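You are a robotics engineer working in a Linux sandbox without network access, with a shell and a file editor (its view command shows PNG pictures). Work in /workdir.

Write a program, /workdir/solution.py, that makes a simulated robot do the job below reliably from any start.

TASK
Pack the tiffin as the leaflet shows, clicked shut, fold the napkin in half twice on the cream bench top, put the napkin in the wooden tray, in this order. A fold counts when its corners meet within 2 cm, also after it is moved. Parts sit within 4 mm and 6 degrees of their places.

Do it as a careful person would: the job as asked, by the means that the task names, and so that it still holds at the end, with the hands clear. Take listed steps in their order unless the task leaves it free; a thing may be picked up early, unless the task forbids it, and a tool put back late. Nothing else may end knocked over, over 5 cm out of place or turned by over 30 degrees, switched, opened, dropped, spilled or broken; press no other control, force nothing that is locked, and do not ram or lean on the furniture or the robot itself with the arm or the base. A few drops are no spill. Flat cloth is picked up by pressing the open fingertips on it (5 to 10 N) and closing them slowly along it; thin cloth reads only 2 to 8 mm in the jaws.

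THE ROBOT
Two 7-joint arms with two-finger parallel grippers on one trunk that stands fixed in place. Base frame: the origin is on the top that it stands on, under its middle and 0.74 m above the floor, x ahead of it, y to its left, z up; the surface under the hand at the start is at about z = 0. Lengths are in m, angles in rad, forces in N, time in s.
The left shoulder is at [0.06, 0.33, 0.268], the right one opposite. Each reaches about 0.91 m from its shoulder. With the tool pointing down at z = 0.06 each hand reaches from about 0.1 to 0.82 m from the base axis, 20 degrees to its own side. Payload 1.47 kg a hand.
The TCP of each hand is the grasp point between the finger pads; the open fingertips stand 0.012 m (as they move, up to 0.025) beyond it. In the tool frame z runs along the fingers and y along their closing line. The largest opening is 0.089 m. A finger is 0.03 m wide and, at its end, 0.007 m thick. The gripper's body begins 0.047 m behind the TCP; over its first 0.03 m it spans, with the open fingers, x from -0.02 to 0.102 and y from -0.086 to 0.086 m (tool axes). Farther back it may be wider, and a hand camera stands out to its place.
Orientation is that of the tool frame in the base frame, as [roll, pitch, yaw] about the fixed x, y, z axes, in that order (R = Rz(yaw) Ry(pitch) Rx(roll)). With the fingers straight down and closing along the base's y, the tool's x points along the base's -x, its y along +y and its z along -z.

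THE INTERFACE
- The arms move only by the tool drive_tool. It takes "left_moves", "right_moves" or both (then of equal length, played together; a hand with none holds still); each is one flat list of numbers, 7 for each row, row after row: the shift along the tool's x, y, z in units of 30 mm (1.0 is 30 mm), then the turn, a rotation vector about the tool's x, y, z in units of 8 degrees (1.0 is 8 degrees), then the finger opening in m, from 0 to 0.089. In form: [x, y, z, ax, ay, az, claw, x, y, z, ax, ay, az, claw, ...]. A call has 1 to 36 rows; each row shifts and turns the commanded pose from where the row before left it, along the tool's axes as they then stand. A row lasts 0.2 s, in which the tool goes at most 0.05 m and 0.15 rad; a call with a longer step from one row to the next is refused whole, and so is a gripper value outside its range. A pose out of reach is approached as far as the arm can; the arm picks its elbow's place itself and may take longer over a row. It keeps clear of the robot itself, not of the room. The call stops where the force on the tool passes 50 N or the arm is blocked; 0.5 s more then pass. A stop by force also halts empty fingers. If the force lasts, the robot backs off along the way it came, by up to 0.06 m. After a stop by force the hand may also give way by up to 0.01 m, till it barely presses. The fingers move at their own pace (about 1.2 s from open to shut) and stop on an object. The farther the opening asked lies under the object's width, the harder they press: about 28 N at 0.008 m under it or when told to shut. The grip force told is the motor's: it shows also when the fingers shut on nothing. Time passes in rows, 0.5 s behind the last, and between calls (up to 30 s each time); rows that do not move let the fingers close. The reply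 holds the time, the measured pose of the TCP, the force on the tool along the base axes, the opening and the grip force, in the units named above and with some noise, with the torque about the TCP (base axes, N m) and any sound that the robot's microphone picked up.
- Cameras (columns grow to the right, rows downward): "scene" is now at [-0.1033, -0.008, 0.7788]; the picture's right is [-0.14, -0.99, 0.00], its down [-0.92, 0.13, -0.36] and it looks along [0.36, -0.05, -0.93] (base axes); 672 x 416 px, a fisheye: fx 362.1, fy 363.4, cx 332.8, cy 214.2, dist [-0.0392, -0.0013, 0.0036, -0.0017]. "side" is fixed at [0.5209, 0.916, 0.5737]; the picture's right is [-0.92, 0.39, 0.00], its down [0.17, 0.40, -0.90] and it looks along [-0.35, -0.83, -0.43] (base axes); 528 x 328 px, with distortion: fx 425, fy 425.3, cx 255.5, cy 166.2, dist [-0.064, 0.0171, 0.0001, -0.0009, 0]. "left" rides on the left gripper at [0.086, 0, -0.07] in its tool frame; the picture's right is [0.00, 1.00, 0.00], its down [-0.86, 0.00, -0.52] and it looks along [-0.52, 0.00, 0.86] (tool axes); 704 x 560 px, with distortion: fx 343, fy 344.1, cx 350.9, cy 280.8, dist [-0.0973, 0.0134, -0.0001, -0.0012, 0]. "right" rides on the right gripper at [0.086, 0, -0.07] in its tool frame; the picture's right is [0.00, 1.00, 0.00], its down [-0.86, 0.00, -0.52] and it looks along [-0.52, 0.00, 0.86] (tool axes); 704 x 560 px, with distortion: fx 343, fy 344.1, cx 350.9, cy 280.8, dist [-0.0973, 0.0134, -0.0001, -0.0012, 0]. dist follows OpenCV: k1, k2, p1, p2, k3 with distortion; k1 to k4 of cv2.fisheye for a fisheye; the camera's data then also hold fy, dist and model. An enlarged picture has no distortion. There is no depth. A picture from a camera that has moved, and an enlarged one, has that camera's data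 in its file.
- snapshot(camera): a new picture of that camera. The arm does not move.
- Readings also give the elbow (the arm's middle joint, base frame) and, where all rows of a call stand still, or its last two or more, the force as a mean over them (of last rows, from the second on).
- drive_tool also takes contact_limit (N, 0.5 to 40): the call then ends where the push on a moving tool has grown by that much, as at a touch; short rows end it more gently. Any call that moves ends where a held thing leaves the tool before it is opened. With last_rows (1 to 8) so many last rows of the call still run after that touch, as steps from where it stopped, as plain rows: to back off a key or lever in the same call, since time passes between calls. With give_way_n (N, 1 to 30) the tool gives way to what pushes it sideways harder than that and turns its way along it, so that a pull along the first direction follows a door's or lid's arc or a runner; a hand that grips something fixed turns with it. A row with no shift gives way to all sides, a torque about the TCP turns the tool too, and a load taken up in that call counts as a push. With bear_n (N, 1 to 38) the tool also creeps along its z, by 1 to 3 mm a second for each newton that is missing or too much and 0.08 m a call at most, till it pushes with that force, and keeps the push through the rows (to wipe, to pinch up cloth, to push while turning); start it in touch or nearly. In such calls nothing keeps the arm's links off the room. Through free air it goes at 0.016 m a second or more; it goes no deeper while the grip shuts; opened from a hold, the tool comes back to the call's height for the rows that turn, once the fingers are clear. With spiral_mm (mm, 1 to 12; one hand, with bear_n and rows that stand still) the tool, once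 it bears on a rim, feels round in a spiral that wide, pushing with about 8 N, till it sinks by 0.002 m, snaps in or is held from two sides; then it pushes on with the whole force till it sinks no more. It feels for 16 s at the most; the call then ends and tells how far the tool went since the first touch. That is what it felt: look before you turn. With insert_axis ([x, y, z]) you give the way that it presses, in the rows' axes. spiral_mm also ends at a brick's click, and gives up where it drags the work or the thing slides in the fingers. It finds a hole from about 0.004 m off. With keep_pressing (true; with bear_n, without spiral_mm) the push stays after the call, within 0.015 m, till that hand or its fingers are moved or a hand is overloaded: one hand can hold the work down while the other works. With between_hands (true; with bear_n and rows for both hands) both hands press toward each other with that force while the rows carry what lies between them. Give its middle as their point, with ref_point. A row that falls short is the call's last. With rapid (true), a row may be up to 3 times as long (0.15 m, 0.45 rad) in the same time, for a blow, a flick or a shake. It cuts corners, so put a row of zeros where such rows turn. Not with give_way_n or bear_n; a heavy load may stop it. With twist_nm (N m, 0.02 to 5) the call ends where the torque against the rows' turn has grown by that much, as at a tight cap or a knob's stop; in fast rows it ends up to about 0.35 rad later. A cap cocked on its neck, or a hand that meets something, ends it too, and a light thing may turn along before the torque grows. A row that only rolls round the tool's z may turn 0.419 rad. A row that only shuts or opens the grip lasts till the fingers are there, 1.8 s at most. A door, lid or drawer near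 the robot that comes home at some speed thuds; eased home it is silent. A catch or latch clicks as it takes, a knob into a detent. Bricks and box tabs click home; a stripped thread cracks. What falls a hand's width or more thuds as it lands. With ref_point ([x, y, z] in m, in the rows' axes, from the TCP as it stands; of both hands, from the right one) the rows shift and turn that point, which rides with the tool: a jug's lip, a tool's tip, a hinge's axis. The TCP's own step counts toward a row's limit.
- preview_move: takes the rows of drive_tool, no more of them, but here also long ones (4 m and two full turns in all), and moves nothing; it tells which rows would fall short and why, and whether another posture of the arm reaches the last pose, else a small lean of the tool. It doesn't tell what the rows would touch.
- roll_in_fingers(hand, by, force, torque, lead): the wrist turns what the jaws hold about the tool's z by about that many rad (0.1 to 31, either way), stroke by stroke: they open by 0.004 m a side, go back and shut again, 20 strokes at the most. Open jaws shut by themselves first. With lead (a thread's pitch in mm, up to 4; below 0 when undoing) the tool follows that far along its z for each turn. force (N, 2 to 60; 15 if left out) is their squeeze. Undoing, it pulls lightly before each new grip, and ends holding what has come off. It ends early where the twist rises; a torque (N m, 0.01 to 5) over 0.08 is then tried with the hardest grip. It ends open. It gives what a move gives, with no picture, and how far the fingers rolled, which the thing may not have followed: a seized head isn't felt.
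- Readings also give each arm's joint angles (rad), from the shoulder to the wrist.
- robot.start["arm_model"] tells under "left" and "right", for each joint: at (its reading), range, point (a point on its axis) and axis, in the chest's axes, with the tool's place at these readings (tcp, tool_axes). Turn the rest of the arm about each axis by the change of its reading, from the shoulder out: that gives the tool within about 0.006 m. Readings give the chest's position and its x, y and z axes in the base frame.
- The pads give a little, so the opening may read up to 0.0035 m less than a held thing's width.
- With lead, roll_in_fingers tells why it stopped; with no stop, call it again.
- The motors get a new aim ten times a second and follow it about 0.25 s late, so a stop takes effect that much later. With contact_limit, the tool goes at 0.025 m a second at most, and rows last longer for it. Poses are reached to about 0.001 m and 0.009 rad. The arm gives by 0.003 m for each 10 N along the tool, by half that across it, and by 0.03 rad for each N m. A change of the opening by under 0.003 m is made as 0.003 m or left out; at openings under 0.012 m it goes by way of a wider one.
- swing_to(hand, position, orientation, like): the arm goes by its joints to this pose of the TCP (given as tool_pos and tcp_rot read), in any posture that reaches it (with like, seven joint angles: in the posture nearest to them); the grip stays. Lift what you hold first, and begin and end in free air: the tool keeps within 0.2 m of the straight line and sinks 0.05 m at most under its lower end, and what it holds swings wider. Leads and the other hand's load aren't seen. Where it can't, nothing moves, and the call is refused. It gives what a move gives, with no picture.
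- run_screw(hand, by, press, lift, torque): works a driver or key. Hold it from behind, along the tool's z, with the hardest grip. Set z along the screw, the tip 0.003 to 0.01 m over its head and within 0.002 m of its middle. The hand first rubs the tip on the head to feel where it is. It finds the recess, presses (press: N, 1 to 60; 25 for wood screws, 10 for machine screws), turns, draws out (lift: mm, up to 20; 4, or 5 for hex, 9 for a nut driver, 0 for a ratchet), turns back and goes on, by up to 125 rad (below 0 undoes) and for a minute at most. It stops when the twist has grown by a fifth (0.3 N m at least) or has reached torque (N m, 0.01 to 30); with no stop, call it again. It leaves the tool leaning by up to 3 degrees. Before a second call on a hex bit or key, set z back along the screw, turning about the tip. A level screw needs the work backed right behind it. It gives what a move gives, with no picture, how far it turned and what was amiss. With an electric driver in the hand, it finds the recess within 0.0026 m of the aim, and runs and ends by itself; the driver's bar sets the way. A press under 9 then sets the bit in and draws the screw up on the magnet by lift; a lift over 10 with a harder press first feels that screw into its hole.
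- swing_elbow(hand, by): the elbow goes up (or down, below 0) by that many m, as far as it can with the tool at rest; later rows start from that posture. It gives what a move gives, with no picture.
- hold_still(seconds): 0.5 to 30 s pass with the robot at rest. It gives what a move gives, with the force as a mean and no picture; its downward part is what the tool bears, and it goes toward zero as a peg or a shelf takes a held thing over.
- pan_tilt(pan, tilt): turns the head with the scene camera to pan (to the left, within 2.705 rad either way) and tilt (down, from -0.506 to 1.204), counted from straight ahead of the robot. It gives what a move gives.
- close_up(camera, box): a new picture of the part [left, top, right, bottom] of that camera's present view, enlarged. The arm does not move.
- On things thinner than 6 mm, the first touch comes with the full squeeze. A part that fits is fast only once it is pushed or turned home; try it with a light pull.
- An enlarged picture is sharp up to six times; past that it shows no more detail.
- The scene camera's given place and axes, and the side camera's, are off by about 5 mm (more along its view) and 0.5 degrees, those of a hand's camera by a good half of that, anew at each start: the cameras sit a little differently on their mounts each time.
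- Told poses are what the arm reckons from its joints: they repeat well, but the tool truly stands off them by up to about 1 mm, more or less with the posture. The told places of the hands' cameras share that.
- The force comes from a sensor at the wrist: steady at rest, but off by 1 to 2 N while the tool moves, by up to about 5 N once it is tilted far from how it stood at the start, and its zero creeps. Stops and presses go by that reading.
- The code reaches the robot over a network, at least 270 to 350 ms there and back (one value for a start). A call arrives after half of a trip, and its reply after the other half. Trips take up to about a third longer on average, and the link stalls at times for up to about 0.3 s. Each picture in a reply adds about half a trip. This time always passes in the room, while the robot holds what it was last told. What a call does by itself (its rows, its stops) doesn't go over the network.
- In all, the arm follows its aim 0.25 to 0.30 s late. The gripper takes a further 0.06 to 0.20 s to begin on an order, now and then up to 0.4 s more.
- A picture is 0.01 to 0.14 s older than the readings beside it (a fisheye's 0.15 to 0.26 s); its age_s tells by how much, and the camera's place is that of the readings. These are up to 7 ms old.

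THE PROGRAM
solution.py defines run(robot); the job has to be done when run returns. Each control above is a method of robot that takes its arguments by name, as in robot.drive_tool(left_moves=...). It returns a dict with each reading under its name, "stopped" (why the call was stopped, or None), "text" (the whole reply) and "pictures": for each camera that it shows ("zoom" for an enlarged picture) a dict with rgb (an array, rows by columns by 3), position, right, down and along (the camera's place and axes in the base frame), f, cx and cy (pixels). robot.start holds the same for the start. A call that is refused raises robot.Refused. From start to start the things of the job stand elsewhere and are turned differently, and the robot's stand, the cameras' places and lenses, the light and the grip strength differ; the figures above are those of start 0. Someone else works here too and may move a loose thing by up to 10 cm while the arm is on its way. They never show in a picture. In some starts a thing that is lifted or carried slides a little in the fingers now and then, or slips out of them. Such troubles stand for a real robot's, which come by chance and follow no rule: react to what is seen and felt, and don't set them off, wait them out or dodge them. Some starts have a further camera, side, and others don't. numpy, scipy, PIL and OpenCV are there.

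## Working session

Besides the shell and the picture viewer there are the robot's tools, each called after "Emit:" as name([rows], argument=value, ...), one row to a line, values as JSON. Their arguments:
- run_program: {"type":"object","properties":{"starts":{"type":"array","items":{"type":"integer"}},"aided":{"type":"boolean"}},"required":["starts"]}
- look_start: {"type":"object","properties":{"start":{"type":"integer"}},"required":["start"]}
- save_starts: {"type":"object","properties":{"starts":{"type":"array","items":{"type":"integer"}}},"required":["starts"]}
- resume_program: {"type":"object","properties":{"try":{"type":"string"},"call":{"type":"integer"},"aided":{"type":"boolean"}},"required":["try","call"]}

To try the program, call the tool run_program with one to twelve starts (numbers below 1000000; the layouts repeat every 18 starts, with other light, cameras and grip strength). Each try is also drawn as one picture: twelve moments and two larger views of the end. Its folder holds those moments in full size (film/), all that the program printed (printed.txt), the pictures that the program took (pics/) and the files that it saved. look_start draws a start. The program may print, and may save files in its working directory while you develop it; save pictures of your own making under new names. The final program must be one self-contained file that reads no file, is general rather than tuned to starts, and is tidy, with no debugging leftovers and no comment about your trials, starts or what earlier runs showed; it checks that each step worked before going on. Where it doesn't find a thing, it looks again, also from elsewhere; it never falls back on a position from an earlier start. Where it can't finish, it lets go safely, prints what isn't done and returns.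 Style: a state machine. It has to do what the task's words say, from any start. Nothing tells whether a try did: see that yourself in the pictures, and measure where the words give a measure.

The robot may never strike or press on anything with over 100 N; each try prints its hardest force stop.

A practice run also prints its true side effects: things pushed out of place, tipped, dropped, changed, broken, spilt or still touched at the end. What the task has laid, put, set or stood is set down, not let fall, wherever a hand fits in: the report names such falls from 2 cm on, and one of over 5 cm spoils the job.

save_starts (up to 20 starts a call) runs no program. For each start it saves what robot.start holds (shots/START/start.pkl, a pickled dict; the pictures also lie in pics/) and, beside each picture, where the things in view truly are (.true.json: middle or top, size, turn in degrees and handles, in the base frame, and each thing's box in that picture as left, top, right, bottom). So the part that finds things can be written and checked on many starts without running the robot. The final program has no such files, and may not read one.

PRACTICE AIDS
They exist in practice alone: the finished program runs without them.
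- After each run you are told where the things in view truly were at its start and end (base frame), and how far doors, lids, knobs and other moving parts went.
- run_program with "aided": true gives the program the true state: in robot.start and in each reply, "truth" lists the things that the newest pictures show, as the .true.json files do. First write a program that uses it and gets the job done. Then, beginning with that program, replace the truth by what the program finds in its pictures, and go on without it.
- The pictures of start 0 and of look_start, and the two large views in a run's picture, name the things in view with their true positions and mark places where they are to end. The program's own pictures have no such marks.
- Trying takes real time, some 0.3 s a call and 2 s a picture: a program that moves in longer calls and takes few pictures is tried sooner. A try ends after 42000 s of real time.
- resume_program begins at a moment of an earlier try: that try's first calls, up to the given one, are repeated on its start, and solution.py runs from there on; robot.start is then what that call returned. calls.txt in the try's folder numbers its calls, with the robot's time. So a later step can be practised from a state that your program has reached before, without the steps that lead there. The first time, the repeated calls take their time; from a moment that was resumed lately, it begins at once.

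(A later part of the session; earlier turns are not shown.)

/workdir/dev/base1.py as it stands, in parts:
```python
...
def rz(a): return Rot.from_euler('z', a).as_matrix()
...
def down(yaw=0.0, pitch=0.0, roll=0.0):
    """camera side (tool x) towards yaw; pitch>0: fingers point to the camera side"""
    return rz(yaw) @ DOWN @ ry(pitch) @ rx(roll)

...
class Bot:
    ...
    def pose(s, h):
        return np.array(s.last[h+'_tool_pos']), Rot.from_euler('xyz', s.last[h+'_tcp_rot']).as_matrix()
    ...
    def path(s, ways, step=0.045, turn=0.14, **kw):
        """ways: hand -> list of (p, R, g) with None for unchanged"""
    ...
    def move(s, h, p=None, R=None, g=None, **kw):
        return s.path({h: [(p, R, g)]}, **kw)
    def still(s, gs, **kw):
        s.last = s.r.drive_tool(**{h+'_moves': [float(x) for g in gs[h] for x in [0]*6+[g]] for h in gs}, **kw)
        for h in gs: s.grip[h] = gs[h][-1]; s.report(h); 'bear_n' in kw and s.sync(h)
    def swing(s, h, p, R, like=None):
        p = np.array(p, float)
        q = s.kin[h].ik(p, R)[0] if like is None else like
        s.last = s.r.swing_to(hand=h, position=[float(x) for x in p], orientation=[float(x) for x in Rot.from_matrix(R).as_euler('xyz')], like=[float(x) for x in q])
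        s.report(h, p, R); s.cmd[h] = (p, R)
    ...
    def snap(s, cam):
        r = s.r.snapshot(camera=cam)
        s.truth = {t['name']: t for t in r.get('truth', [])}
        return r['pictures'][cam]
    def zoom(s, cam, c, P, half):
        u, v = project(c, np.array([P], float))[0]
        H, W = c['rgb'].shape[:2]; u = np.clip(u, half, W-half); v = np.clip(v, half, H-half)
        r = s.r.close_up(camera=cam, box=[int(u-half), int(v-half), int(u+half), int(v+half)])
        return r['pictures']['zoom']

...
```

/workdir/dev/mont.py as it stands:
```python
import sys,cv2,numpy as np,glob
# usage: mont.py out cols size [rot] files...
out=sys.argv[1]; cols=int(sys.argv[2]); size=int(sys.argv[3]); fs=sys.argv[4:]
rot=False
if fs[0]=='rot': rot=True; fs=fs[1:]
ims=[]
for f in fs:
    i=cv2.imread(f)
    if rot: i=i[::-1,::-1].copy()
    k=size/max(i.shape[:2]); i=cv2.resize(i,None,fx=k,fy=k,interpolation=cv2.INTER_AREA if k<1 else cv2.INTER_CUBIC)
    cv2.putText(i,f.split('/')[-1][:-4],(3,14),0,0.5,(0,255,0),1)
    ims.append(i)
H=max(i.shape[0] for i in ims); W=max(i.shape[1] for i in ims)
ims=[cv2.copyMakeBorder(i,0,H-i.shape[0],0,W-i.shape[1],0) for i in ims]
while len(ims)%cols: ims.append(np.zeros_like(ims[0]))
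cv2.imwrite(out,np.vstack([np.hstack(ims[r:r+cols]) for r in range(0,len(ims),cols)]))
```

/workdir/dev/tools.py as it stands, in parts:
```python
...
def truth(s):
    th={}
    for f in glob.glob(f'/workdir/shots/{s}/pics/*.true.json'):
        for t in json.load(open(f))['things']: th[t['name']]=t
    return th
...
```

Emit:
run_program(starts=[0], aided=true)

```text
start 0: the program ran to its end; ended at 202 s after 104 calls; force stops 0; side effects: none; picture: runs/014_start0/film.png
truly, at the start (base frame, m): tiffin carrier middle [0.337, -0.1, 0.077], turned -47.0 degrees; yellow tin middle [0.459, 0.267, 0.029], turned -85.0 degrees; green tin middle [0.467, 0.115, 0.029], turned -90.0 degrees; red tin middle [0.35, 0.235, 0.029], turned -90.0 degrees; pickle pot middle [0.26, 0.272, 0.022], turned -90.0 degrees; steel cover middle [0.35, 0.115, 0.022], turned -90.0 degrees; tiffin spoon middle [0.209, 0.27, 0.066], turned -90.0 degrees; salt pot middle [0.26, 0.208, 0.027], turned -90.0 degrees; pickle lid middle [0.26, 0.145, 0.016], turned 90.0 degrees; carrying handle middle [0.113, 0.155, 0.007], turned -118.0 degrees; salt lid middle [0.26, 0.077, 0.016], turned 90.0 degrees; napkin middle [0.356, -0.279, 0.014], its own corners [[0.338, -0.331, 0.001], [0.257, -0.278, 0.03], [0.316, -0.133, 0.001], [0.498, -0.3, 0.0]], 40% lying open; cream bench top top [0.332, -0.175, 0.0], turned 90.0 degrees; napkin tray top [0.311, -0.555, 0.005], turned -101.0 degrees; leaflet middle [0.589, -0.278, 0.133], turned -95.0 degrees; yellow chopping board middle [0.352, 0.175, 0.023], turned -90.0 degrees
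truly, at the end (base frame, m): tiffin carrier middle [0.337, -0.1, 0.077], turned -47.0 degrees; yellow tin middle [0.345, -0.079, 0.025], turned -86.0 degrees; green tin middle [0.456, 0.093, 0.029], turned -92.0 degrees; red tin middle [0.339, -0.085, 0.063], turned -90.0 degrees; pickle pot middle [0.353, -0.069, 0.055], turned -136.0 degrees; steel cover middle [0.346, -0.078, 0.096], turned -92.0 degrees; tiffin spoon middle [0.209, 0.27, 0.066], turned -90.0 degrees; salt pot middle [0.214, 0.179, 0.027], turned -86.0 degrees; pickle lid middle [0.348, -0.081, 0.067], turned 39.0 degrees; carrying handle middle [0.113, 0.155, 0.007], turned -118.0 degrees; salt lid middle [0.29, -0.131, 0.018], turned -46.0 degrees; napkin middle [0.356, -0.279, 0.014], its own corners [[0.338, -0.331, 0.001], [0.257, -0.278, 0.03], [0.316, -0.133, 0.001], [0.498, -0.3, 0.0]], 40% lying open; cream bench top top [0.332, -0.175, 0.0], turned 90.0 degrees; napkin tray top [0.311, -0.555, 0.005], turned -101.0 degrees; wooden tray middle [0.311, -0.555, 0.011], turned -101.0 degrees; yellow chopping board middle [0.352, 0.175, 0.023], turned -90.0 degrees
0.67  2.05 -0.2   0.9   0.29] 
172 l [ 0.3468 -0.079   0.1213] err [ 0.1  0.3 -1.2] 0.003 F [0.2, -0.2, 0.5] w 0.0416 23.5 q [ 0.33  0.29  0.66  2.08 -0.23  0.85  0.31] 
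176 l [ 0.3465 -0.079   0.1073] err [-0.2  0.3 -0.2] 0.003 F [0.1, 0.0, 0.4] w 0.0416 22.5 q [ 0.35  0.31  0.64  2.09 -0.26  0.82  0.33] 
178 l [ 0.3465 -0.079   0.1073]  F [0.3, -0.2, 0.4] w 0.0476 0.3 q [ 0.35  0.31  0.64  2.09 -0.26  0.82  0.33] 
179 l [ 0.3459 -0.079   0.2246] err [-0.8  0.3 -0.4] 0.003 F [0.4, 0.2, 0.1] w 0.0476 0.0 q [ 0.3   0.13  0.69  1.93 -0.09  1.11  0.22] 
{'tiffin carrier': ([0.337, -0.1, 0.077], 0, [0.0, 0.153]), 'yellow tin': ([0.345, -0.079, 0.025], 0, [0.005, 0.045]), 'red tin': ([0.339, -0.085, 0.063], 13, [0.03, 0.096]), 'pickle pot': ([0.353, -0.069, 0.055], 13, [0.038, 0.071]), 'pickle lid': ([0.348, -0.081, 0.066], 50, [0.042, 0.09]), 'salt lid': ([0.29, -0.131, 0.018], 3, [0.01, 0.026])}
183 l [0.3517 0.1152 0.0765] err [ 0.5  0.5 -0.5] 0.003 F [0.2, 0.2, 0.0] w 0.0395 0.1 q [ 0.14 -0.08  0.5   2.62  0.07  0.6  -0.23] 
185 l [0.3511 0.1149 0.0473] err [-0.1  0.2  0.3] 0.002 F [0.1, -0.2, 0.2] w 0.0395 0.1 q [ 0.14  0.02  0.5   2.64 -0.02  0.49 -0.16] 
187 l [0.3511 0.1151 0.0471]  F [-0.3, 0.1, 0.3] w 0.0192 28.0 q [ 0.14  0.02  0.5   2.64 -0.02  0.49 -0.17] 
188 l [0.3504 0.1148 0.1272] err [-0.8  0.1  0.2] 0.003 F [0.3, 0.2, -0.5] w 0.0192 27.8 q [ 0.17 -0.23  0.47  2.58  0.15  0.78 -0.29] 
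192 l [ 0.3467 -0.0791  0.225 ] err [ 0.2 -0.7  0. ] 0.002 F [0.2, 0.0, -0.5] w 0.0192 28.0 q [ 0.26  0.13  0.73  1.93 -0.1   1.11  0.22] 
193 l [ 0.3458 -0.0775  0.164 ] err [-0.5  0.2 -0. ] 0.003 F [-0.2, -0.3, -0.2] w 0.0192 27.6 q [ 0.28  0.21  0.71  2.04 -0.17  0.95  0.27] 
197 l [ 0.3462 -0.0779  0.1415] err [-0.1 -0.2 -0.5] 0.002 F [0.3, 0.0, -0.6] w 0.0192 27.8 q [ 0.3   0.25  0.7   2.06 -0.2   0.9   0.29] 
198 l [ 0.3463 -0.0779  0.1417]  F [0.3, -0.2, 0.0] w 0.0343 0.0 q [ 0.3   0.25  0.7   2.06 -0.2   0.9   0.29] 
200 l [ 0.3464 -0.0781  0.2251] err [ 0.1 -0.4  0.1] 0.003 F [0.2, 0.1, 0.0] w 0.0343 0.0 q [ 0.27  0.13  0.72  1.93 -0.09  1.11  0.22] 
{'tiffin carrier': ([0.337, -0.1, 0.077], 0, [0.0, 0.153]), 'yellow tin': ([0.345, -0.079, 0.025], 0, [0.005, 0.045]), 'red tin': ([0.339, -0.085, 0.063], 13, [0.03, 0.096]), 'pickle pot': ([0.353, -0.069, 0.055], 13, [0.038, 0.071]), 'steel cover': ([0.346, -0.078, 0.096], 17, [0.066, 0.126]), 'pickle lid': ([0.348, -0.081, 0.067], 41, [0.044, 0.089]), 'salt lid': ([0.29, -0.131, 0.018], 3, [0.01, 0.026])}
```

```bash
cd /workdir; cut -c1-260 runs/014_start0/printed.txt | sed 's/ q \[[^]]*\]//'
```

```text
3 r [ 0.3306 -0.4992  0.2999] err [ 0.6  0.8 -0.1] 0.001 F [0.1, 0.4, 0.3] w 0.0889 0.0 
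6 l [0.4303 0.2403 0.2201] err [0.3 0.3 0.1] 0.003 F [-0.2, 0.0, -0.1] w 0.0889 0.0 
8 l [0.4305 0.238  0.0919] err [ 0.6 -0.1  0.4] 0.006 F [0.0, -0.4, 0.4] w 0.0224 0.1 
10 l [0.4295 0.2381 0.0613] err [-0.4 -0.  -0.2] 0.006 F [0.2, 0.1, 0.1] w 0.0224 0.0 
12 l [0.4297 0.2382 0.0614]  F [0.2, -0.3, 0.1] w 0.006 27.1 
14 l [0.4301 0.2383 0.1417] err [0.2 0.2 0.2] 0.007 F [-0.1, -0.2, -1.8] w 0.006 27.3 
18 l [ 0.3156 -0.107   0.2251] err [-0.6 -0.   0.1] 0.005 F [0.2, 0.2, -2.0] w 0.006 27.2 
20 l [ 0.3163 -0.1066  0.068 ] err [-0.4  0.4 -0.5] 0.002 F [-0.1, 0.1, -1.5] w 0.006 27.9 
23 l [ 0.3157 -0.1059  0.0573] err [-1.   1.1 10.8] 0.001 F [0.0, 0.0, -1.8] w 0.006 27.3 stopped in row 8 (left hand): the force on the tool changed by as much
24 l [ 0.3158 -0.1061  0.0575]  F [-0.1, 0.4, 0.2] w 0.0161 0.0 
26 l [ 0.316  -0.1057  0.2241] err [ 0.3  0.2 -0.9] 0.000 F [0.2, 0.0, -0.1] w 0.0161 0.1 
{'tiffin carrier': ([0.337, -0.1, 0.077], 0, [0.0, 0.153]), 'yellow tin': ([0.345, -0.079, 0.025], 0, [0.005, 0.045])}
30 l [0.4387 0.0861 0.0919] err [ 0.8 -0.   0.4] 0.002 F [0.0, -0.4, 0.2] w 0.0221 0.1 
32 l [0.4388 0.0861 0.0612] err [ 0.9 -0.  -0.3] 0.002 F [0.1, 0.1, 0.0] w 0.0221 0.1 
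34 l [0.4388 0.0862 0.0614]  F [0.3, 0.7, 0.3] w 0.006 27.4 
36 l [0.4393 0.0855 0.1419] err [ 1.4 -0.6  0.4] 0.004 F [0.1, 0.1, -1.9] w 0.006 27.3 
38 l [ 0.3717 -0.02    0.225 ] err [55.5 87.   0. ] 0.003 F [-0.2, 0.3, -0.2] w 0.0 23.6 stopped in row 6 (left hand): the held thing left the tool; the comman heard: thud
41 l [ 0.3169 -0.1074  0.1057] err [ 0.7 -0.4  0.2] 0.003 F [0.3, -0.1, 0.2] w 0.0 22.6 
44 l [ 0.3165 -0.1071  0.0834] err [ 0.3 -0.1 -0.1] 0.003 F [0.1, -0.2, 0.3] w 0.0 23.0 
46 l [ 0.3165 -0.1071  0.0835]  F [-0.1, -0.3, 0.3] w 0.0161 0.0 
48 l [ 0.3164 -0.1065  0.2254] err [0.2 0.5 0.4] 0.005 F [0.1, 0.3, 0.1] w 0.0161 0.1 
{'tiffin carrier': ([0.337, -0.1, 0.077], 0, [0.0, 0.153]), 'yellow tin': ([0.345, -0.079, 0.025], 0, [0.005, 0.045])}
52 l [0.3202 0.2069 0.0912] err [-0.7  0.8 -0.3] 0.003 F [0.1, -0.3, 0.2] w 0.0221 0.1 
54 l [0.3203 0.2063 0.0615] err [-0.6  0.2  0. ] 0.002 F [0.1, 0.1, 0.3] w 0.0221 0.1 
56 l [0.3203 0.2064 0.0616]  F [0.4, 0.5, 0.1] w 0.006 27.2 
58 l [0.3211 0.2067 0.1414] err [ 0.2  0.6 -0.1] 0.003 F [0.1, -0.1, -0.9] w 0.006 27.5 
62 l [ 0.3167 -0.1063  0.2262] err [0.5 0.7 1.2] 0.002 F [-0.1, 0.0, -0.8] w 0.006 27.4 
64 l [ 0.3152 -0.1079  0.1426] err [-0.4 -0.2  0.1] 0.003 F [-0.2, -0.2, -0.4] w 0.006 27.7 
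68 l [ 0.3161 -0.1078  0.12  ] err [ 0.5 -0.1 -0.5] 0.002 F [0.0, 0.0, -0.9] w 0.006 26.9 
69 l [ 0.3161 -0.1077  0.12  ]  F [-0.2, -0.2, 0.1] w 0.0161 0.0 
71 l [ 0.3156 -0.1075  0.2249] err [-0.   0.2 -0.1] 0.003 F [0.0, -0.1, 0.0] w 0.0161 0.0 
{'tiffin carrier': ([0.337, -0.1, 0.077], 0, [0.0, 0.153]), 'yellow tin': ([0.345, -0.079, 0.025], 0, [0.005, 0.045]), 'red tin': ([0.339, -0.085, 0.063], 13, [0.03, 0.096])}
76 l [0.2641 0.2079 0.0833] err [-1.4  0.2 -0.3] 0.005 F [0.0, 0.3, 0.3] w 0.052 0.2 
78 l [0.2649 0.2079 0.0529] err [-0.6  0.2 -0.7] 0.004 F [0.0, 0.4, 0.4] w 0.052 0.0 
79 l [0.2651 0.2078 0.0531]  F [0.0, 0.1, 0.1] w 0.0281 0.1 
81 l [0.2649 0.2079 0.1335] err [-0.6  0.2 -0.1] 0.002 F [0.0, 0.0, 0.2] w 0.0281 0.1 
87 l [ 0.2857 -0.1355  0.1994] err [-0.5 -0.3 -0.6] 0.003 F [0.0, 0.2, 0.1] w 0.0281 0.1 
89 l [ 0.2861 -0.1353  0.0603] err [-0.6 -0.4 -0.3] 0.004 F [0.1, -0.2, -0.2] w 0.0281 0.1 
93 l [ 0.2871 -0.1351  0.0395] err [ 0.4 -0.2  0.9] 0.002 F [-0.6, 0.9, 3.0] w 0.0281 0.0 
94 l [ 0.2867 -0.1343  0.0379]  F [0.3, -0.2, 0.1] w 0.046 0.1 
96 l [ 0.2863 -0.1342  0.1998] err [-0.4  0.7 -0.2] 0.002 F [0.1, 0.2, -0.5] w 0.046 0.0 
{'tiffin carrier': ([0.337, -0.1, 0.077], 0, [0.0, 0.153]), 'yellow tin': ([0.345, -0.079, 0.025], 0, [0.005, 0.045]), 'red tin': ([0.339, -0.085, 0.063], 13, [0.03, 0.096])}
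102 l [0.2612 0.2723 0.0737] err [ 0.   0.6 -0.3] 0.003 F [0.4, 0.1, 0.3] w 0.052 0.1 
104 l [0.2613 0.2723 0.0437] err [ 0.1  0.6 -0.3] 0.003 F [0.0, 0.3, 0.2] w 0.052 0.1 
107 l [0.2612 0.2723 0.044 ]  F [0.0, 0.4, 0.3] w 0.0343 18.3 
108 l [0.2608 0.2723 0.1233] err [-0.4  0.6 -0.7] 0.003 F [0.4, 0.3, 0.0] w 0.0343 18.2 
113 l [ 0.3463 -0.0774  0.2254] err [-0.2  1.   0.4] 0.008 F [0.0, 0.3, -0.2] w 0.0343 18.9 
115 l [ 0.3468 -0.0785  0.1268] err [ 0.1  0.9 -0.2] 0.007 F [-0.1, 0.3, -0.4] w 0.0343 18.3 
119 l [ 0.3472 -0.0789  0.1053] err [0.5 0.5 0.3] 0.008 F [0.4, 0.3, -0.1] w 0.0343 18.1 
121 l [ 0.3472 -0.0788  0.1052]  F [0.2, 0.1, 0.2] w 0.0437 0.1 
123 l [ 0.3468 -0.0788  0.2249] err [ 0.1  0.6 -0.1] 0.004 F [-0.1, 0.3, -0.1] w 0.0437 0.1 
{'tiffin carrier': ([0.337, -0.1, 0.077], 0, [0.0, 0.153]), 'yellow tin': ([0.345, -0.079, 0.025], 0, [0.005, 0.045]), 'red tin': ([0.339, -0.085, 0.063], 13, [0.03, 0.096]), 'pickle pot': ([0.353, -0.07, 0.055], 13, [0.038, 0.071])}
126 l [0.2654 0.0772 0.0675] err [-0.1  0.5  0.4] 0.004 F [0.0, 0.0, 0.0] w 0.0577 0.1 
128 l [0.2654 0.0766 0.0376] err [-0.1 -0.1  0.5] 0.002 F [0.2, 0.3, 0.2] w 0.0577 0.1 
130 l [0.2654 0.0766 0.0378]  F [0.3, 0.0, 0.5] w 0.0416 27.6 
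132 l [0.2654 0.077  0.1182] err [-0.1  0.3  1.1] 0.002 F [0.2, 0.3, -0.1] w 0.0416 27.9 
137 l [ 0.2852 -0.1352  0.2006] err [-1.   0.   0.6] 0.011 F [0.1, 0.2, 0.1] w 0.0416 27.3 
139 l [ 0.2868 -0.1352  0.0801] err [-0.4  0.  -0. ] 0.002 F [0.2, -0.3, 0.0] w 0.0416 27.5 
143 l [ 0.2872 -0.1344  0.0586] err [-0.   0.8  0.5] 0.002 F [0.3, 0.4, 0.0] w 0.0416 27.4 
147 l [ 0.2864 -0.1346  0.0426] err [-0.8  0.6 -0.5] 0.002 F [0.2, 0.0, 0.1] w 0.0416 27.7 
148 l [ 0.2864 -0.1346  0.0427]  F [0.1, 0.0, 0.2] w 0.0504 0.0 
150 l [ 0.2865 -0.1352  0.2001] err [-0.7  0.   0.1] 0.002 F [0.4, 0.2, -0.3] w 0.0504 0.1 
{'tiffin carrier': ([0.337, -0.1, 0.077], 0, [0.0, 0.153]), 'yellow tin': ([0.345, -0.079, 0.025], 0, [0.005, 0.045]), 'red tin': ([0.339, -0.085, 0.063], 13, [0.03, 0.096]), 'pickle pot': ([0.353, -0.069, 0.055], 13, [0.038, 0.071]), 'salt lid': ([0.29, -0.13
156 l [0.2606 0.1457 0.0653] err [-0.6  1.  -1.2] 0.005 F [-0.2, 0.2, 0.0] w 0.0577 0.0 
158 l [0.2613 0.1448 0.0356] err [ 0.1  0.1 -0.9] 0.005 F [0.2, -0.1, 0.2] w 0.0577 0.0 
160 l [0.2612 0.1448 0.0357]  F [0.3, -0.1, 0.7] w 0.0416 23.2 
162 l [0.2603 0.1446 0.1166] err [-0.9 -0.1  0.1] 0.004 F [0.4, -0.3, 0.5] w 0.0416 22.8 
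166 l [ 0.3463 -0.0775  0.2239] err [-0.2  0.9 -1.1] 0.003 F [0.4, 0.1, 0.1] w 0.0416 23.2 
169 l [ 0.3472 -0.0793  0.1437] err [ 0.5  0.  -0.8] 0.003 F [0.2, 0.1, 0.3] w 0.0416 23.2 
172 l [ 0.3468 -0.079   0.1213] err [ 0.1  0.3 -1.2] 0.003 F [0.2, -0.2, 0.5] w 0.0416 23.5 
176 l [ 0.3465 -0.079   0.1073] err [-0.2  0.3 -0.2] 0.003 F [0.1, 0.0, 0.4] w 0.0416 22.5 
178 l [ 0.3465 -0.079   0.1073]  F [0.3, -0.2, 0.4] w 0.0476 0.3 
179 l [ 0.3459 -0.079   0.2246] err [-0.8  0.3 -0.4] 0.003 F [0.4, 0.2, 0.1] w 0.0476 0.0 
{'tiffin carrier': ([0.337, -0.1, 0.077], 0, [0.0, 0.153]), 'yellow tin': ([0.345, -0.079, 0.025], 0, [0.005, 0.045]), 'red tin': ([0.339, -0.085, 0.063], 13, [0.03, 0.096]), 'pickle pot': ([0.353, -0.069, 0.055], 13, [0.038, 0.071]), 'pickle lid': ([0.348, -0
183 l [0.3517 0.1152 0.0765] err [ 0.5  0.5 -0.5] 0.003 F [0.2, 0.2, 0.0] w 0.0395 0.1 
185 l [0.3511 0.1149 0.0473] err [-0.1  0.2  0.3] 0.002 F [0.1, -0.2, 0.2] w 0.0395 0.1 
187 l [0.3511 0.1151 0.0471]  F [-0.3, 0.1, 0.3] w 0.0192 28.0 
188 l [0.3504 0.1148 0.1272] err [-0.8  0.1  0.2] 0.003 F [0.3, 0.2, -0.5] w 0.0192 27.8 
192 l [ 0.3467 -0.0791  0.225 ] err [ 0.2 -0.7  0. ] 0.002 F [0.2, 0.0, -0.5] w 0.0192 28.0 
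193 l [ 0.3458 -0.0775  0.164 ] err [-0.5  0.2 -0. ] 0.003 F [-0.2, -0.3, -0.2] w 0.0192 27.6 
197 l [ 0.3462 -0.0779  0.1415] err [-0.1 -0.2 -0.5] 0.002 F [0.3, 0.0, -0.6] w 0.0192 27.8 
198 l [ 0.3463 -0.0779  0.1417]  F [0.3, -0.2, 0.0] w 0.0343 0.0 
200 l [ 0.3464 -0.0781  0.2251] err [ 0.1 -0.4  0.1] 0.003 F [0.2, 0.1, 0.0] w 0.0343 0.0 
{'tiffin carrier': ([0.337, -0.1, 0.077], 0, [0.0, 0.153]), 'yellow tin': ([0.345, -0.079, 0.025], 0, [0.005, 0.045]), 'red tin': ([0.339, -0.085, 0.063], 13, [0.03, 0.096]), 'pickle pot': ([0.353, -0.069, 0.055], 13, [0.038, 0.071]), 'steel cover': ([0.346, -
```

```bash
cd /workdir && grep -n "held thing" runs/014_start0/printed.txt | cut -c1-400; ls runs/014_start0/pics/*_left.png | wc -l; python3 dev/mont.py v/a.png 4 420 $(ls runs/014_start0/pics/*_left.png | sed -n '2,13p')
```

```text
17:38 l [ 0.3717 -0.02    0.225 ] err [55.5 87.   0. ] 0.003 F [-0.2, 0.3, -0.2] w 0.0 23.6 q [ 0.41  0.    0.43  2.05 -0.    1.09  0.03] stopped in row 6 (left hand): the held thing left the tool; the comman heard: thud
25
```

View /workdir/v/a.png

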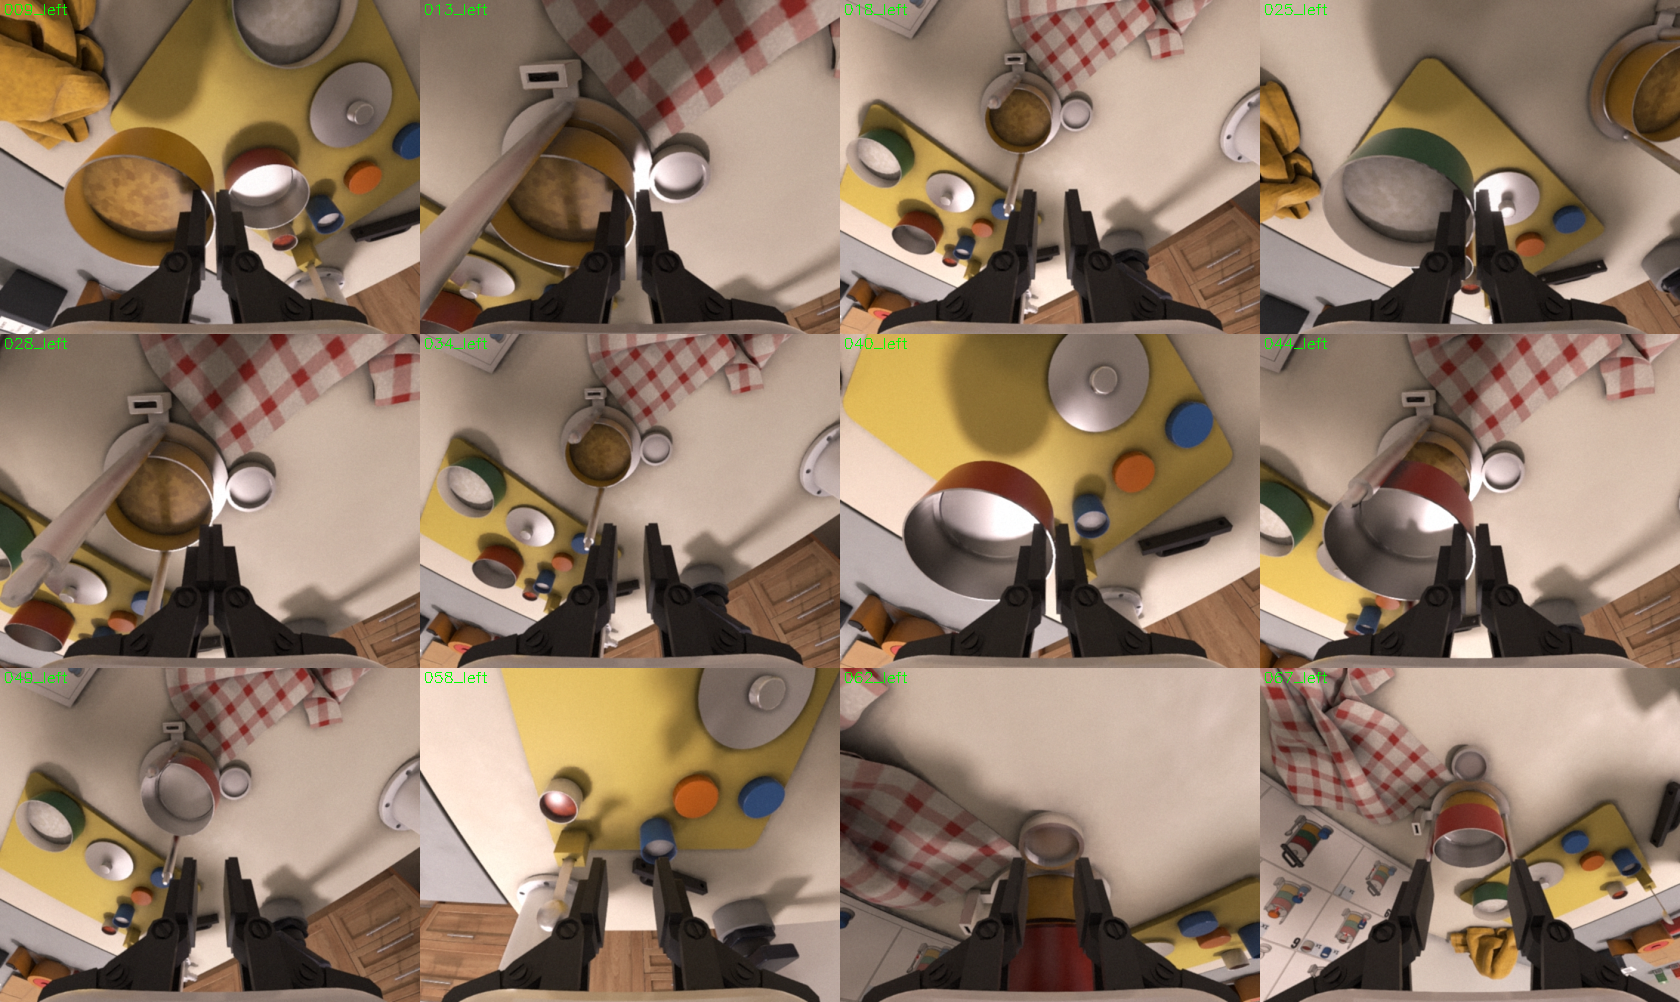

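```bash
cd /workdir
cat dev/base1.py > solution.py && cat >> solution.py <<'EOF'

Z = np.array([0, 0, 1.0])
CAM = np.array([0.086, 0, -0.07])
def view(P, yaw, dist, lean):
    R = down(yaw, (31*D - lean))
    c = np.array(P) + dist*np.array([np.sin(lean)*np.cos(yaw), np.sin(lean)*np.sin(yaw), np.cos(lean)])
    return c - R@CAM, R
def run(robot):
    b = Bot(robot); h = 'left'; b.verbose = False
    O = np.array([0.3465, -0.0784, 0]); yaw = -46.7*D; C = rz(yaw)
    b.move('right', [0.33, -0.5, 0.3])
    def say(t): print(t, '%.0f' % b.last['time_s'], b.pose(h)[0], b.last[h+'_force'], b.last[h+'_grip_width'], b.last[h+'_grasp_force'], (b.last['stopped'] or '')[:60], [l for l in b.last['text'].split('\n') if 'heard' in l])
    for P, y, lean, d, half in (([0.209, 0.27, 0.07], 0, 55, 0.25, 100), ([0.209, 0.27, 0.07], -80, 55, 0.25, 100), ([0.209, 0.27, 0.07], 85, 50, 0.25, 100), ([0.113, 0.155, 0.01], -20, 30, 0.3, 100), ([0.113, 0.155, 0.01], -90, 40, 0.3, 100)):
        p, R = view(P, y*D, d, lean*D); p[2] = max(p[2], 0.18)
        try: b.swing(h, p, R)
        except robot.Refused as e: print(e); continue
        c = b.snap(h); b.zoom(h, c, P, half)
    b.swing(h, [0.22, -0.1, 0.2], down(0))
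    for w in (0.089, 0.08, 0.07, 0.055, 0.04, 0.02, 0.0):
        b.move(h, [0.22, -0.1, 0.035], g=w); b.still({h: [w]})
        b.move(h, [0.22, -0.1, 0.005], step=0.002, contact_limit=2); say('touch')
    off = np.array([0.0012, -0.0003, 0])
    def tip(P, R, zt=0.025): return np.array(P) - zt*R[:, 2]
    def job(name, R, dP, w, w1, R2, Q, w2, high=0.225, press=None):
        for k in range(3):
            b.path({h: [((*b.cmd[h][0][:2], 0.22), None, w), ((0.35, 0.2, 0.25), R, w)]})
            for j in range(2):
                b.snap(h)
                if name not in b.truth: b.snap('scene')
                P = np.array([*b.truth[name]['centre'][:2], b.truth[name]['foot_top_z'][1]]) + off
                b.move(h, tip(P + dP, R) + (0.13, 0.03)[j]*Z)
            b.move(h, tip(P + dP, R), step=0.01, contact_limit=6)
            b.still({h: [w1]*3}); say(name)
            if b.last[h+'_grasp_force'] < 3: continue
            q = tip(Q, R2)
            b.path({h: [((*b.cmd[h][0][:2], high), None, None), ((*q[:2], high), R2, None)]})
            if b.last['stopped']: say('LOST'); continue
            e = b.cmd[h][0] - b.pose(h)[0]
            b.move(h, q + 0.014*Z + e*[1, 1, 0], step=0.02); b.snap(h)
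            b.move(h, b.cmd[h][0] - 0.024*Z, step=0.002, contact_limit=5); say(' touch')
            if press:
                for f in (8, 8, 8):
                    b.move(h, b.cmd[h][0] - 0.01*Z, step=0.001, contact_limit=f); say(' press')
            b.still({h: [w2]*2})
            b.move(h, (*b.cmd[h][0][:2], high), step=0.03)
            b.snap(h); t = b.truth.get(name); print('  ->', t and ((np.array(t['centre']) - O)@C, t['tilt'], t['foot_top_z']), b.truth['tiffin carrier']['centre'])
            return
    R = down(yaw); d = -C[:, 1]*0.0405
    for k, n in enumerate(('yellow tin', 'green tin', 'red tin')):
        job(n, R, d - 0.015*Z, 0.022, 0, R, O + d + Z*(0.045 + 0.037*k - 0.015), 0.016)
    Rt = down(0, -10*D); R2 = down(yaw - 90*D, -10*D); S = O - 0.0785*C[:, 1]
    job('salt pot', Rt, -0.016*Z, 0.052, 0.026, R2, S + Z*0.024, 0.046, 0.2)
    job('pickle pot', down(0), -0.015*Z, 0.052, 0.026, R, O + 0.09*Z, 0.044)
    job('salt lid', Rt, -0.0095*Z, 0.058, 0.033, R2, S + Z*0.036, 0.05, 0.2, 1)
    job('pickle lid', down(0), -0.0105*Z, 0.058, 0.033, R, O + 0.1*Z, 0.048, 0.225, 1)
    job('steel cover', R, -0.012*Z, 0.04, 0, R, O + 0.128*Z, 0.035)
    c = b.snap('side'); b.zoom('side', c, O + 0.08*Z, 50)
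EOF
```

```text
(no output)
```

Emit:
run_program(starts=[0], aided=true)

```text
start 0: the program ran to its end; ended at 281 s after 158 calls; force stops 0; side effects: none; picture: runs/015_start0/film.png
truly, at the start (base frame, m): tiffin carrier middle [0.337, -0.1, 0.077], turned -47.0 degrees; yellow tin middle [0.459, 0.267, 0.029], turned -85.0 degrees; green tin middle [0.467, 0.115, 0.029], turned -90.0 degrees; red tin middle [0.35, 0.235, 0.029], turned -90.0 degrees; pickle pot middle [0.26, 0.272, 0.022], turned -90.0 degrees; steel cover middle [0.35, 0.115, 0.022], turned -90.0 degrees; tiffin spoon middle [0.209, 0.27, 0.066], turned -90.0 degrees; salt pot middle [0.26, 0.208, 0.027], turned -90.0 degrees; pickle lid middle [0.26, 0.145, 0.016], turned 90.0 degrees; carrying handle middle [0.113, 0.155, 0.007], turned -118.0 degrees; salt lid middle [0.26, 0.077, 0.016], turned 90.0 degrees; napkin middle [0.356, -0.279, 0.014], its own corners [[0.338, -0.331, 0.001], [0.257, -0.278, 0.03], [0.316, -0.133, 0.001], [0.498, -0.3, 0.0]], 40% lying open; cream bench top top [0.332, -0.175, 0.0], turned 90.0 degrees; napkin tray top [0.311, -0.555, 0.005], turned -101.0 degrees; leaflet middle [0.589, -0.278, 0.133], turned -95.0 degrees; yellow chopping board middle [0.352, 0.175, 0.023], turned -90.0 degrees
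truly, at the end (base frame, m): tiffin carrier middle [0.337, -0.1, 0.077], turned -47.0 degrees; yellow tin middle [0.346, -0.079, 0.025], turned -84.0 degrees; green tin middle [0.347, -0.078, 0.061], turned -92.0 degrees; red tin middle [0.346, -0.079, 0.097], turned -91.0 degrees; steel cover middle [0.347, -0.079, 0.126], turned -91.0 degrees; tiffin spoon middle [0.209, 0.27, 0.066], turned -90.0 degrees; salt pot middle [0.289, -0.133, 0.022], turned 132.0 degrees; carrying handle middle [0.113, 0.155, 0.007], turned -118.0 degrees; salt lid middle [0.289, -0.132, 0.038], turned -60.0 degrees; napkin middle [0.356, -0.279, 0.014], its own corners [[0.338, -0.331, 0.001], [0.257, -0.278, 0.03], [0.316, -0.133, 0.001], [0.498, -0.3, 0.0]], 40% lying open; cream bench top top [0.332, -0.175, 0.0], turned 90.0 degrees; napkin tray top [0.311, -0.555, 0.005], turned -101.0 degrees; wooden tray middle [0.311, -0.555, 0.011], turned -101.0 degrees; yellow chopping board middle [0.352, 0.175, 0.023], turned -90.0 degrees; leaflet middle [0.589, -0.278, 0.133], turned -95.0 degrees
ce on the tool changed  []
  -> (array([0.0001, 0.0006, 0.061 ]), 0, [0.041, 0.081]) [0.337, -0.1, 0.077]
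red tin 125 [0.3209 0.2068 0.0577] [0.3, -0.1, 0.0] 0.006 27.8  []
 touch 135 [ 0.3169 -0.1071  0.1259] [-0.1, 0.3, 0.6] 0.006 27.3 stopped in row 12 (left hand): the force on the tool changed []
  -> (array([ 0.0001, -0.0008,  0.097 ]), 0, [0.077, 0.117]) [0.337, -0.1, 0.077]
salt pot 150 [0.2641 0.2088 0.0555] [0.0, 0.1, 1.0] 0.0359 26.0  []
 touch 161 [ 0.286  -0.1349  0.0505] [0.1, 0.4, 0.3] 0.0359 25.6 stopped in row 9 (left hand): the force on the tool changed  []
  -> (array([-0.0004, -0.0786,  0.022 ]), 0, [0.004, 0.04]) [0.337, -0.1, 0.077]
pickle pot 178 [0.261  0.2718 0.0458] [0.0, 0.3, 0.8] 0.0341 26.6  []
 touch 186 [ 0.3463 -0.0779  0.1183] [0.0, 0.1, 0.8] 0.0341 25.9 stopped in row 8 (left hand): the force on the tool changed  []
  -> (array([-0.0014,  0.0006,  0.094 ]), 0, [0.081, 0.106]) [0.337, -0.1, 0.077]
salt lid 201 [0.2659 0.0772 0.0374] [0.2, 0.0, 0.6] 0.0416 26.9  []
 touch 212 [ 0.287  -0.1354  0.068 ] [0.3, 0.3, 0.4] 0.0408 25.6 stopped in row 6 (left hand): the force on the tool changed  []
 press 214 [ 0.2869 -0.1348  0.0672] [0.2, -0.3, 0.6] 0.0408 25.0 stopped in row 7 (left hand): the force on the tool changed  []
 press 217 [ 0.2873 -0.1355  0.06  ] [0.6, 1.3, 6.1] 0.0408 25.8  []
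 press 219 [ 0.2867 -0.136   0.0599] [0.1, 0.1, 3.9] 0.0408 25.7 stopped in row 8 (left hand): the force on the tool changed  []
  -> (array([-0.0004, -0.0786,  0.038 ]), 0, [0.031, 0.044]) [0.337, -0.1, 0.077]
pickle lid 236 [0.261  0.1467 0.0366] [0.4, 0.1, 0.6] 0.0416 26.8  []
 touch 246 [ 0.3464 -0.0796  0.1252] [0.2, 0.1, 1.3] 0.0416 27.2 stopped in row 10 (left hand): the force on the tool changed []
 press 248 [ 0.346  -0.0797  0.1252] [0.2, 0.1, 1.3] 0.0416 27.2 stopped in row 6 (left hand): the force on the tool changed  []
 press 250 [ 0.3465 -0.0798  0.1252] [0.2, 0.1, 1.0] 0.0416 27.4 stopped in row 7 (left hand): the force on the tool changed  []
 press 252 [ 0.3463 -0.0797  0.1252] [0.3, 0.0, 1.2] 0.0416 27.2 stopped in row 6 (left hand): the force on the tool changed  []
  -> (array([-0.0006, -0.0015,  0.104 ]), 0, [0.097, 0.11]) [0.337, -0.1, 0.077]
steel cover 267 [0.3506 0.116  0.0482] [0.2, -0.1, 0.7] 0.0192 27.9  []
 touch 275 [ 0.3463 -0.0785  0.1546] [0.0, 0.1, 0.7] 0.0192 27.7 stopped in row 10 (left hand): the force on the tool changed []
  -> (array([ 0.0008, -0.    ,  0.126 ]), 0, [0.113, 0.139]) [0.337, -0.1, 0.077]
```

```bash
cd /workdir; head -32 runs/015_start0/printed.txt | cut -c1-200;  python3 dev/mont.py v/a.png 3 600 $(ls runs/015_start0/pics/*_zoom.png)
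```

```text
touch 31 [ 0.2203 -0.1005  0.0125] [0.2, -0.1, 0.5] 0.0889 0.2 stopped in row 13 (left hand): the force on the tool changed []
touch 36 [ 0.2198 -0.1     0.016 ] [-0.1, -0.3, 0.3] 0.0801 0.3 stopped in row 12 (left hand): the force on the tool changed []
touch 42 [ 0.2201 -0.0994  0.0189] [0.1, 0.0, 0.5] 0.0699 0.2 stopped in row 10 (left hand): the force on the tool changed []
touch 47 [ 0.2195 -0.1005  0.0223] [0.1, 0.3, 0.5] 0.0551 0.0 stopped in row 9 (left hand): the force on the tool changed  []
touch 52 [ 0.2203 -0.1     0.0243] [0.3, 0.2, 0.6] 0.04 0.0 stopped in row 7 (left hand): the force on the tool changed  []
touch 57 [ 0.2202 -0.0997  0.0255] [0.0, 0.0, 0.7] 0.02 0.1 stopped in row 7 (left hand): the force on the tool changed  []
touch 62 [ 0.2201 -0.1001  0.0247] [0.2, -0.1, 0.7] 0.0 22.3 stopped in row 7 (left hand): the force on the tool changed  []
yellow tin 74 [0.4294 0.2395 0.0587] [0.1, 0.1, 0.9] 0.006 28.0  []
 touch 84 [ 0.3171 -0.1062  0.0551] [-0.1, 0.0, -1.5] 0.006 27.6 stopped in row 10 (left hand): the force on the tool changed []
  -> (array([ 0.0001, -0.0008,  0.025 ]), 0, [0.005, 0.045]) [0.337, -0.1, 0.077]
green tin 100 [0.4393 0.088  0.059 ] [0.6, 0.3, 0.5] 0.006 27.5  []
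 touch 108 [ 0.3174 -0.1061  0.0972] [0.1, 0.2, -1.4] 0.006 27.6 stopped in row 8 (left hand): the force on the tool changed  []
  -> (array([0.0001, 0.0006, 0.061 ]), 0, [0.041, 0.081]) [0.337, -0.1, 0.077]
red tin 125 [0.3209 0.2068 0.0577] [0.3, -0.1, 0.0] 0.006 27.8  []
 touch 135 [ 0.3169 -0.1071  0.1259] [-0.1, 0.3, 0.6] 0.006 27.3 stopped in row 12 (left hand): the force on the tool changed []
  -> (array([ 0.0001, -0.0008,  0.097 ]), 0, [0.077, 0.117]) [0.337, -0.1, 0.077]
salt pot 150 [0.2641 0.2088 0.0555] [0.0, 0.1, 1.0] 0.0359 26.0  []
 touch 161 [ 0.286  -0.1349  0.0505] [0.1, 0.4, 0.3] 0.0359 25.6 stopped in row 9 (left hand): the force on the tool changed  []
  -> (array([-0.0004, -0.0786,  0.022 ]), 0, [0.004, 0.04]) [0.337, -0.1, 0.077]
pickle pot 178 [0.261  0.2718 0.0458] [0.0, 0.3, 0.8] 0.0341 26.6  []
 touch 186 [ 0.3463 -0.0779  0.1183] [0.0, 0.1, 0.8] 0.0341 25.9 stopped in row 8 (left hand): the force on the tool changed  []
  -> (array([-0.0014,  0.0006,  0.094 ]), 0, [0.081, 0.106]) [0.337, -0.1, 0.077]
salt lid 201 [0.2659 0.0772 0.0374] [0.2, 0.0, 0.6] 0.0416 26.9  []
 touch 212 [ 0.287  -0.1354  0.068 ] [0.3, 0.3, 0.4] 0.0408 25.6 stopped in row 6 (left hand): the force on the tool changed  []
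 press 214 [ 0.2869 -0.1348  0.0672] [0.2, -0.3, 0.6] 0.0408 25.0 stopped in row 7 (left hand): the force on the tool changed  []
 press 217 [ 0.2873 -0.1355  0.06  ] [0.6, 1.3, 6.1] 0.0408 25.8  []
 press 219 [ 0.2867 -0.136   0.0599] [0.1, 0.1, 3.9] 0.0408 25.7 stopped in row 8 (left hand): the force on the tool changed  []
  -> (array([-0.0004, -0.0786,  0.038 ]), 0, [0.031, 0.044]) [0.337, -0.1, 0.077]
pickle lid 236 [0.261  0.1467 0.0366] [0.4, 0.1, 0.6] 0.0416 26.8  []
 touch 246 [ 0.3464 -0.0796  0.1252] [0.2, 0.1, 1.3] 0.0416 27.2 stopped in row 10 (left hand): the force on the tool changed []
 press 248 [ 0.346  -0.0797  0.1252] [0.2, 0.1, 1.3] 0.0416 27.2 stopped in row 6 (left hand): the force on the tool changed  []
 press 250 [ 0.3465 -0.0798  0.1252] [0.2, 0.1, 1.0] 0.0416 27.4 stopped in row 7 (left hand): the force on the tool changed  []
```

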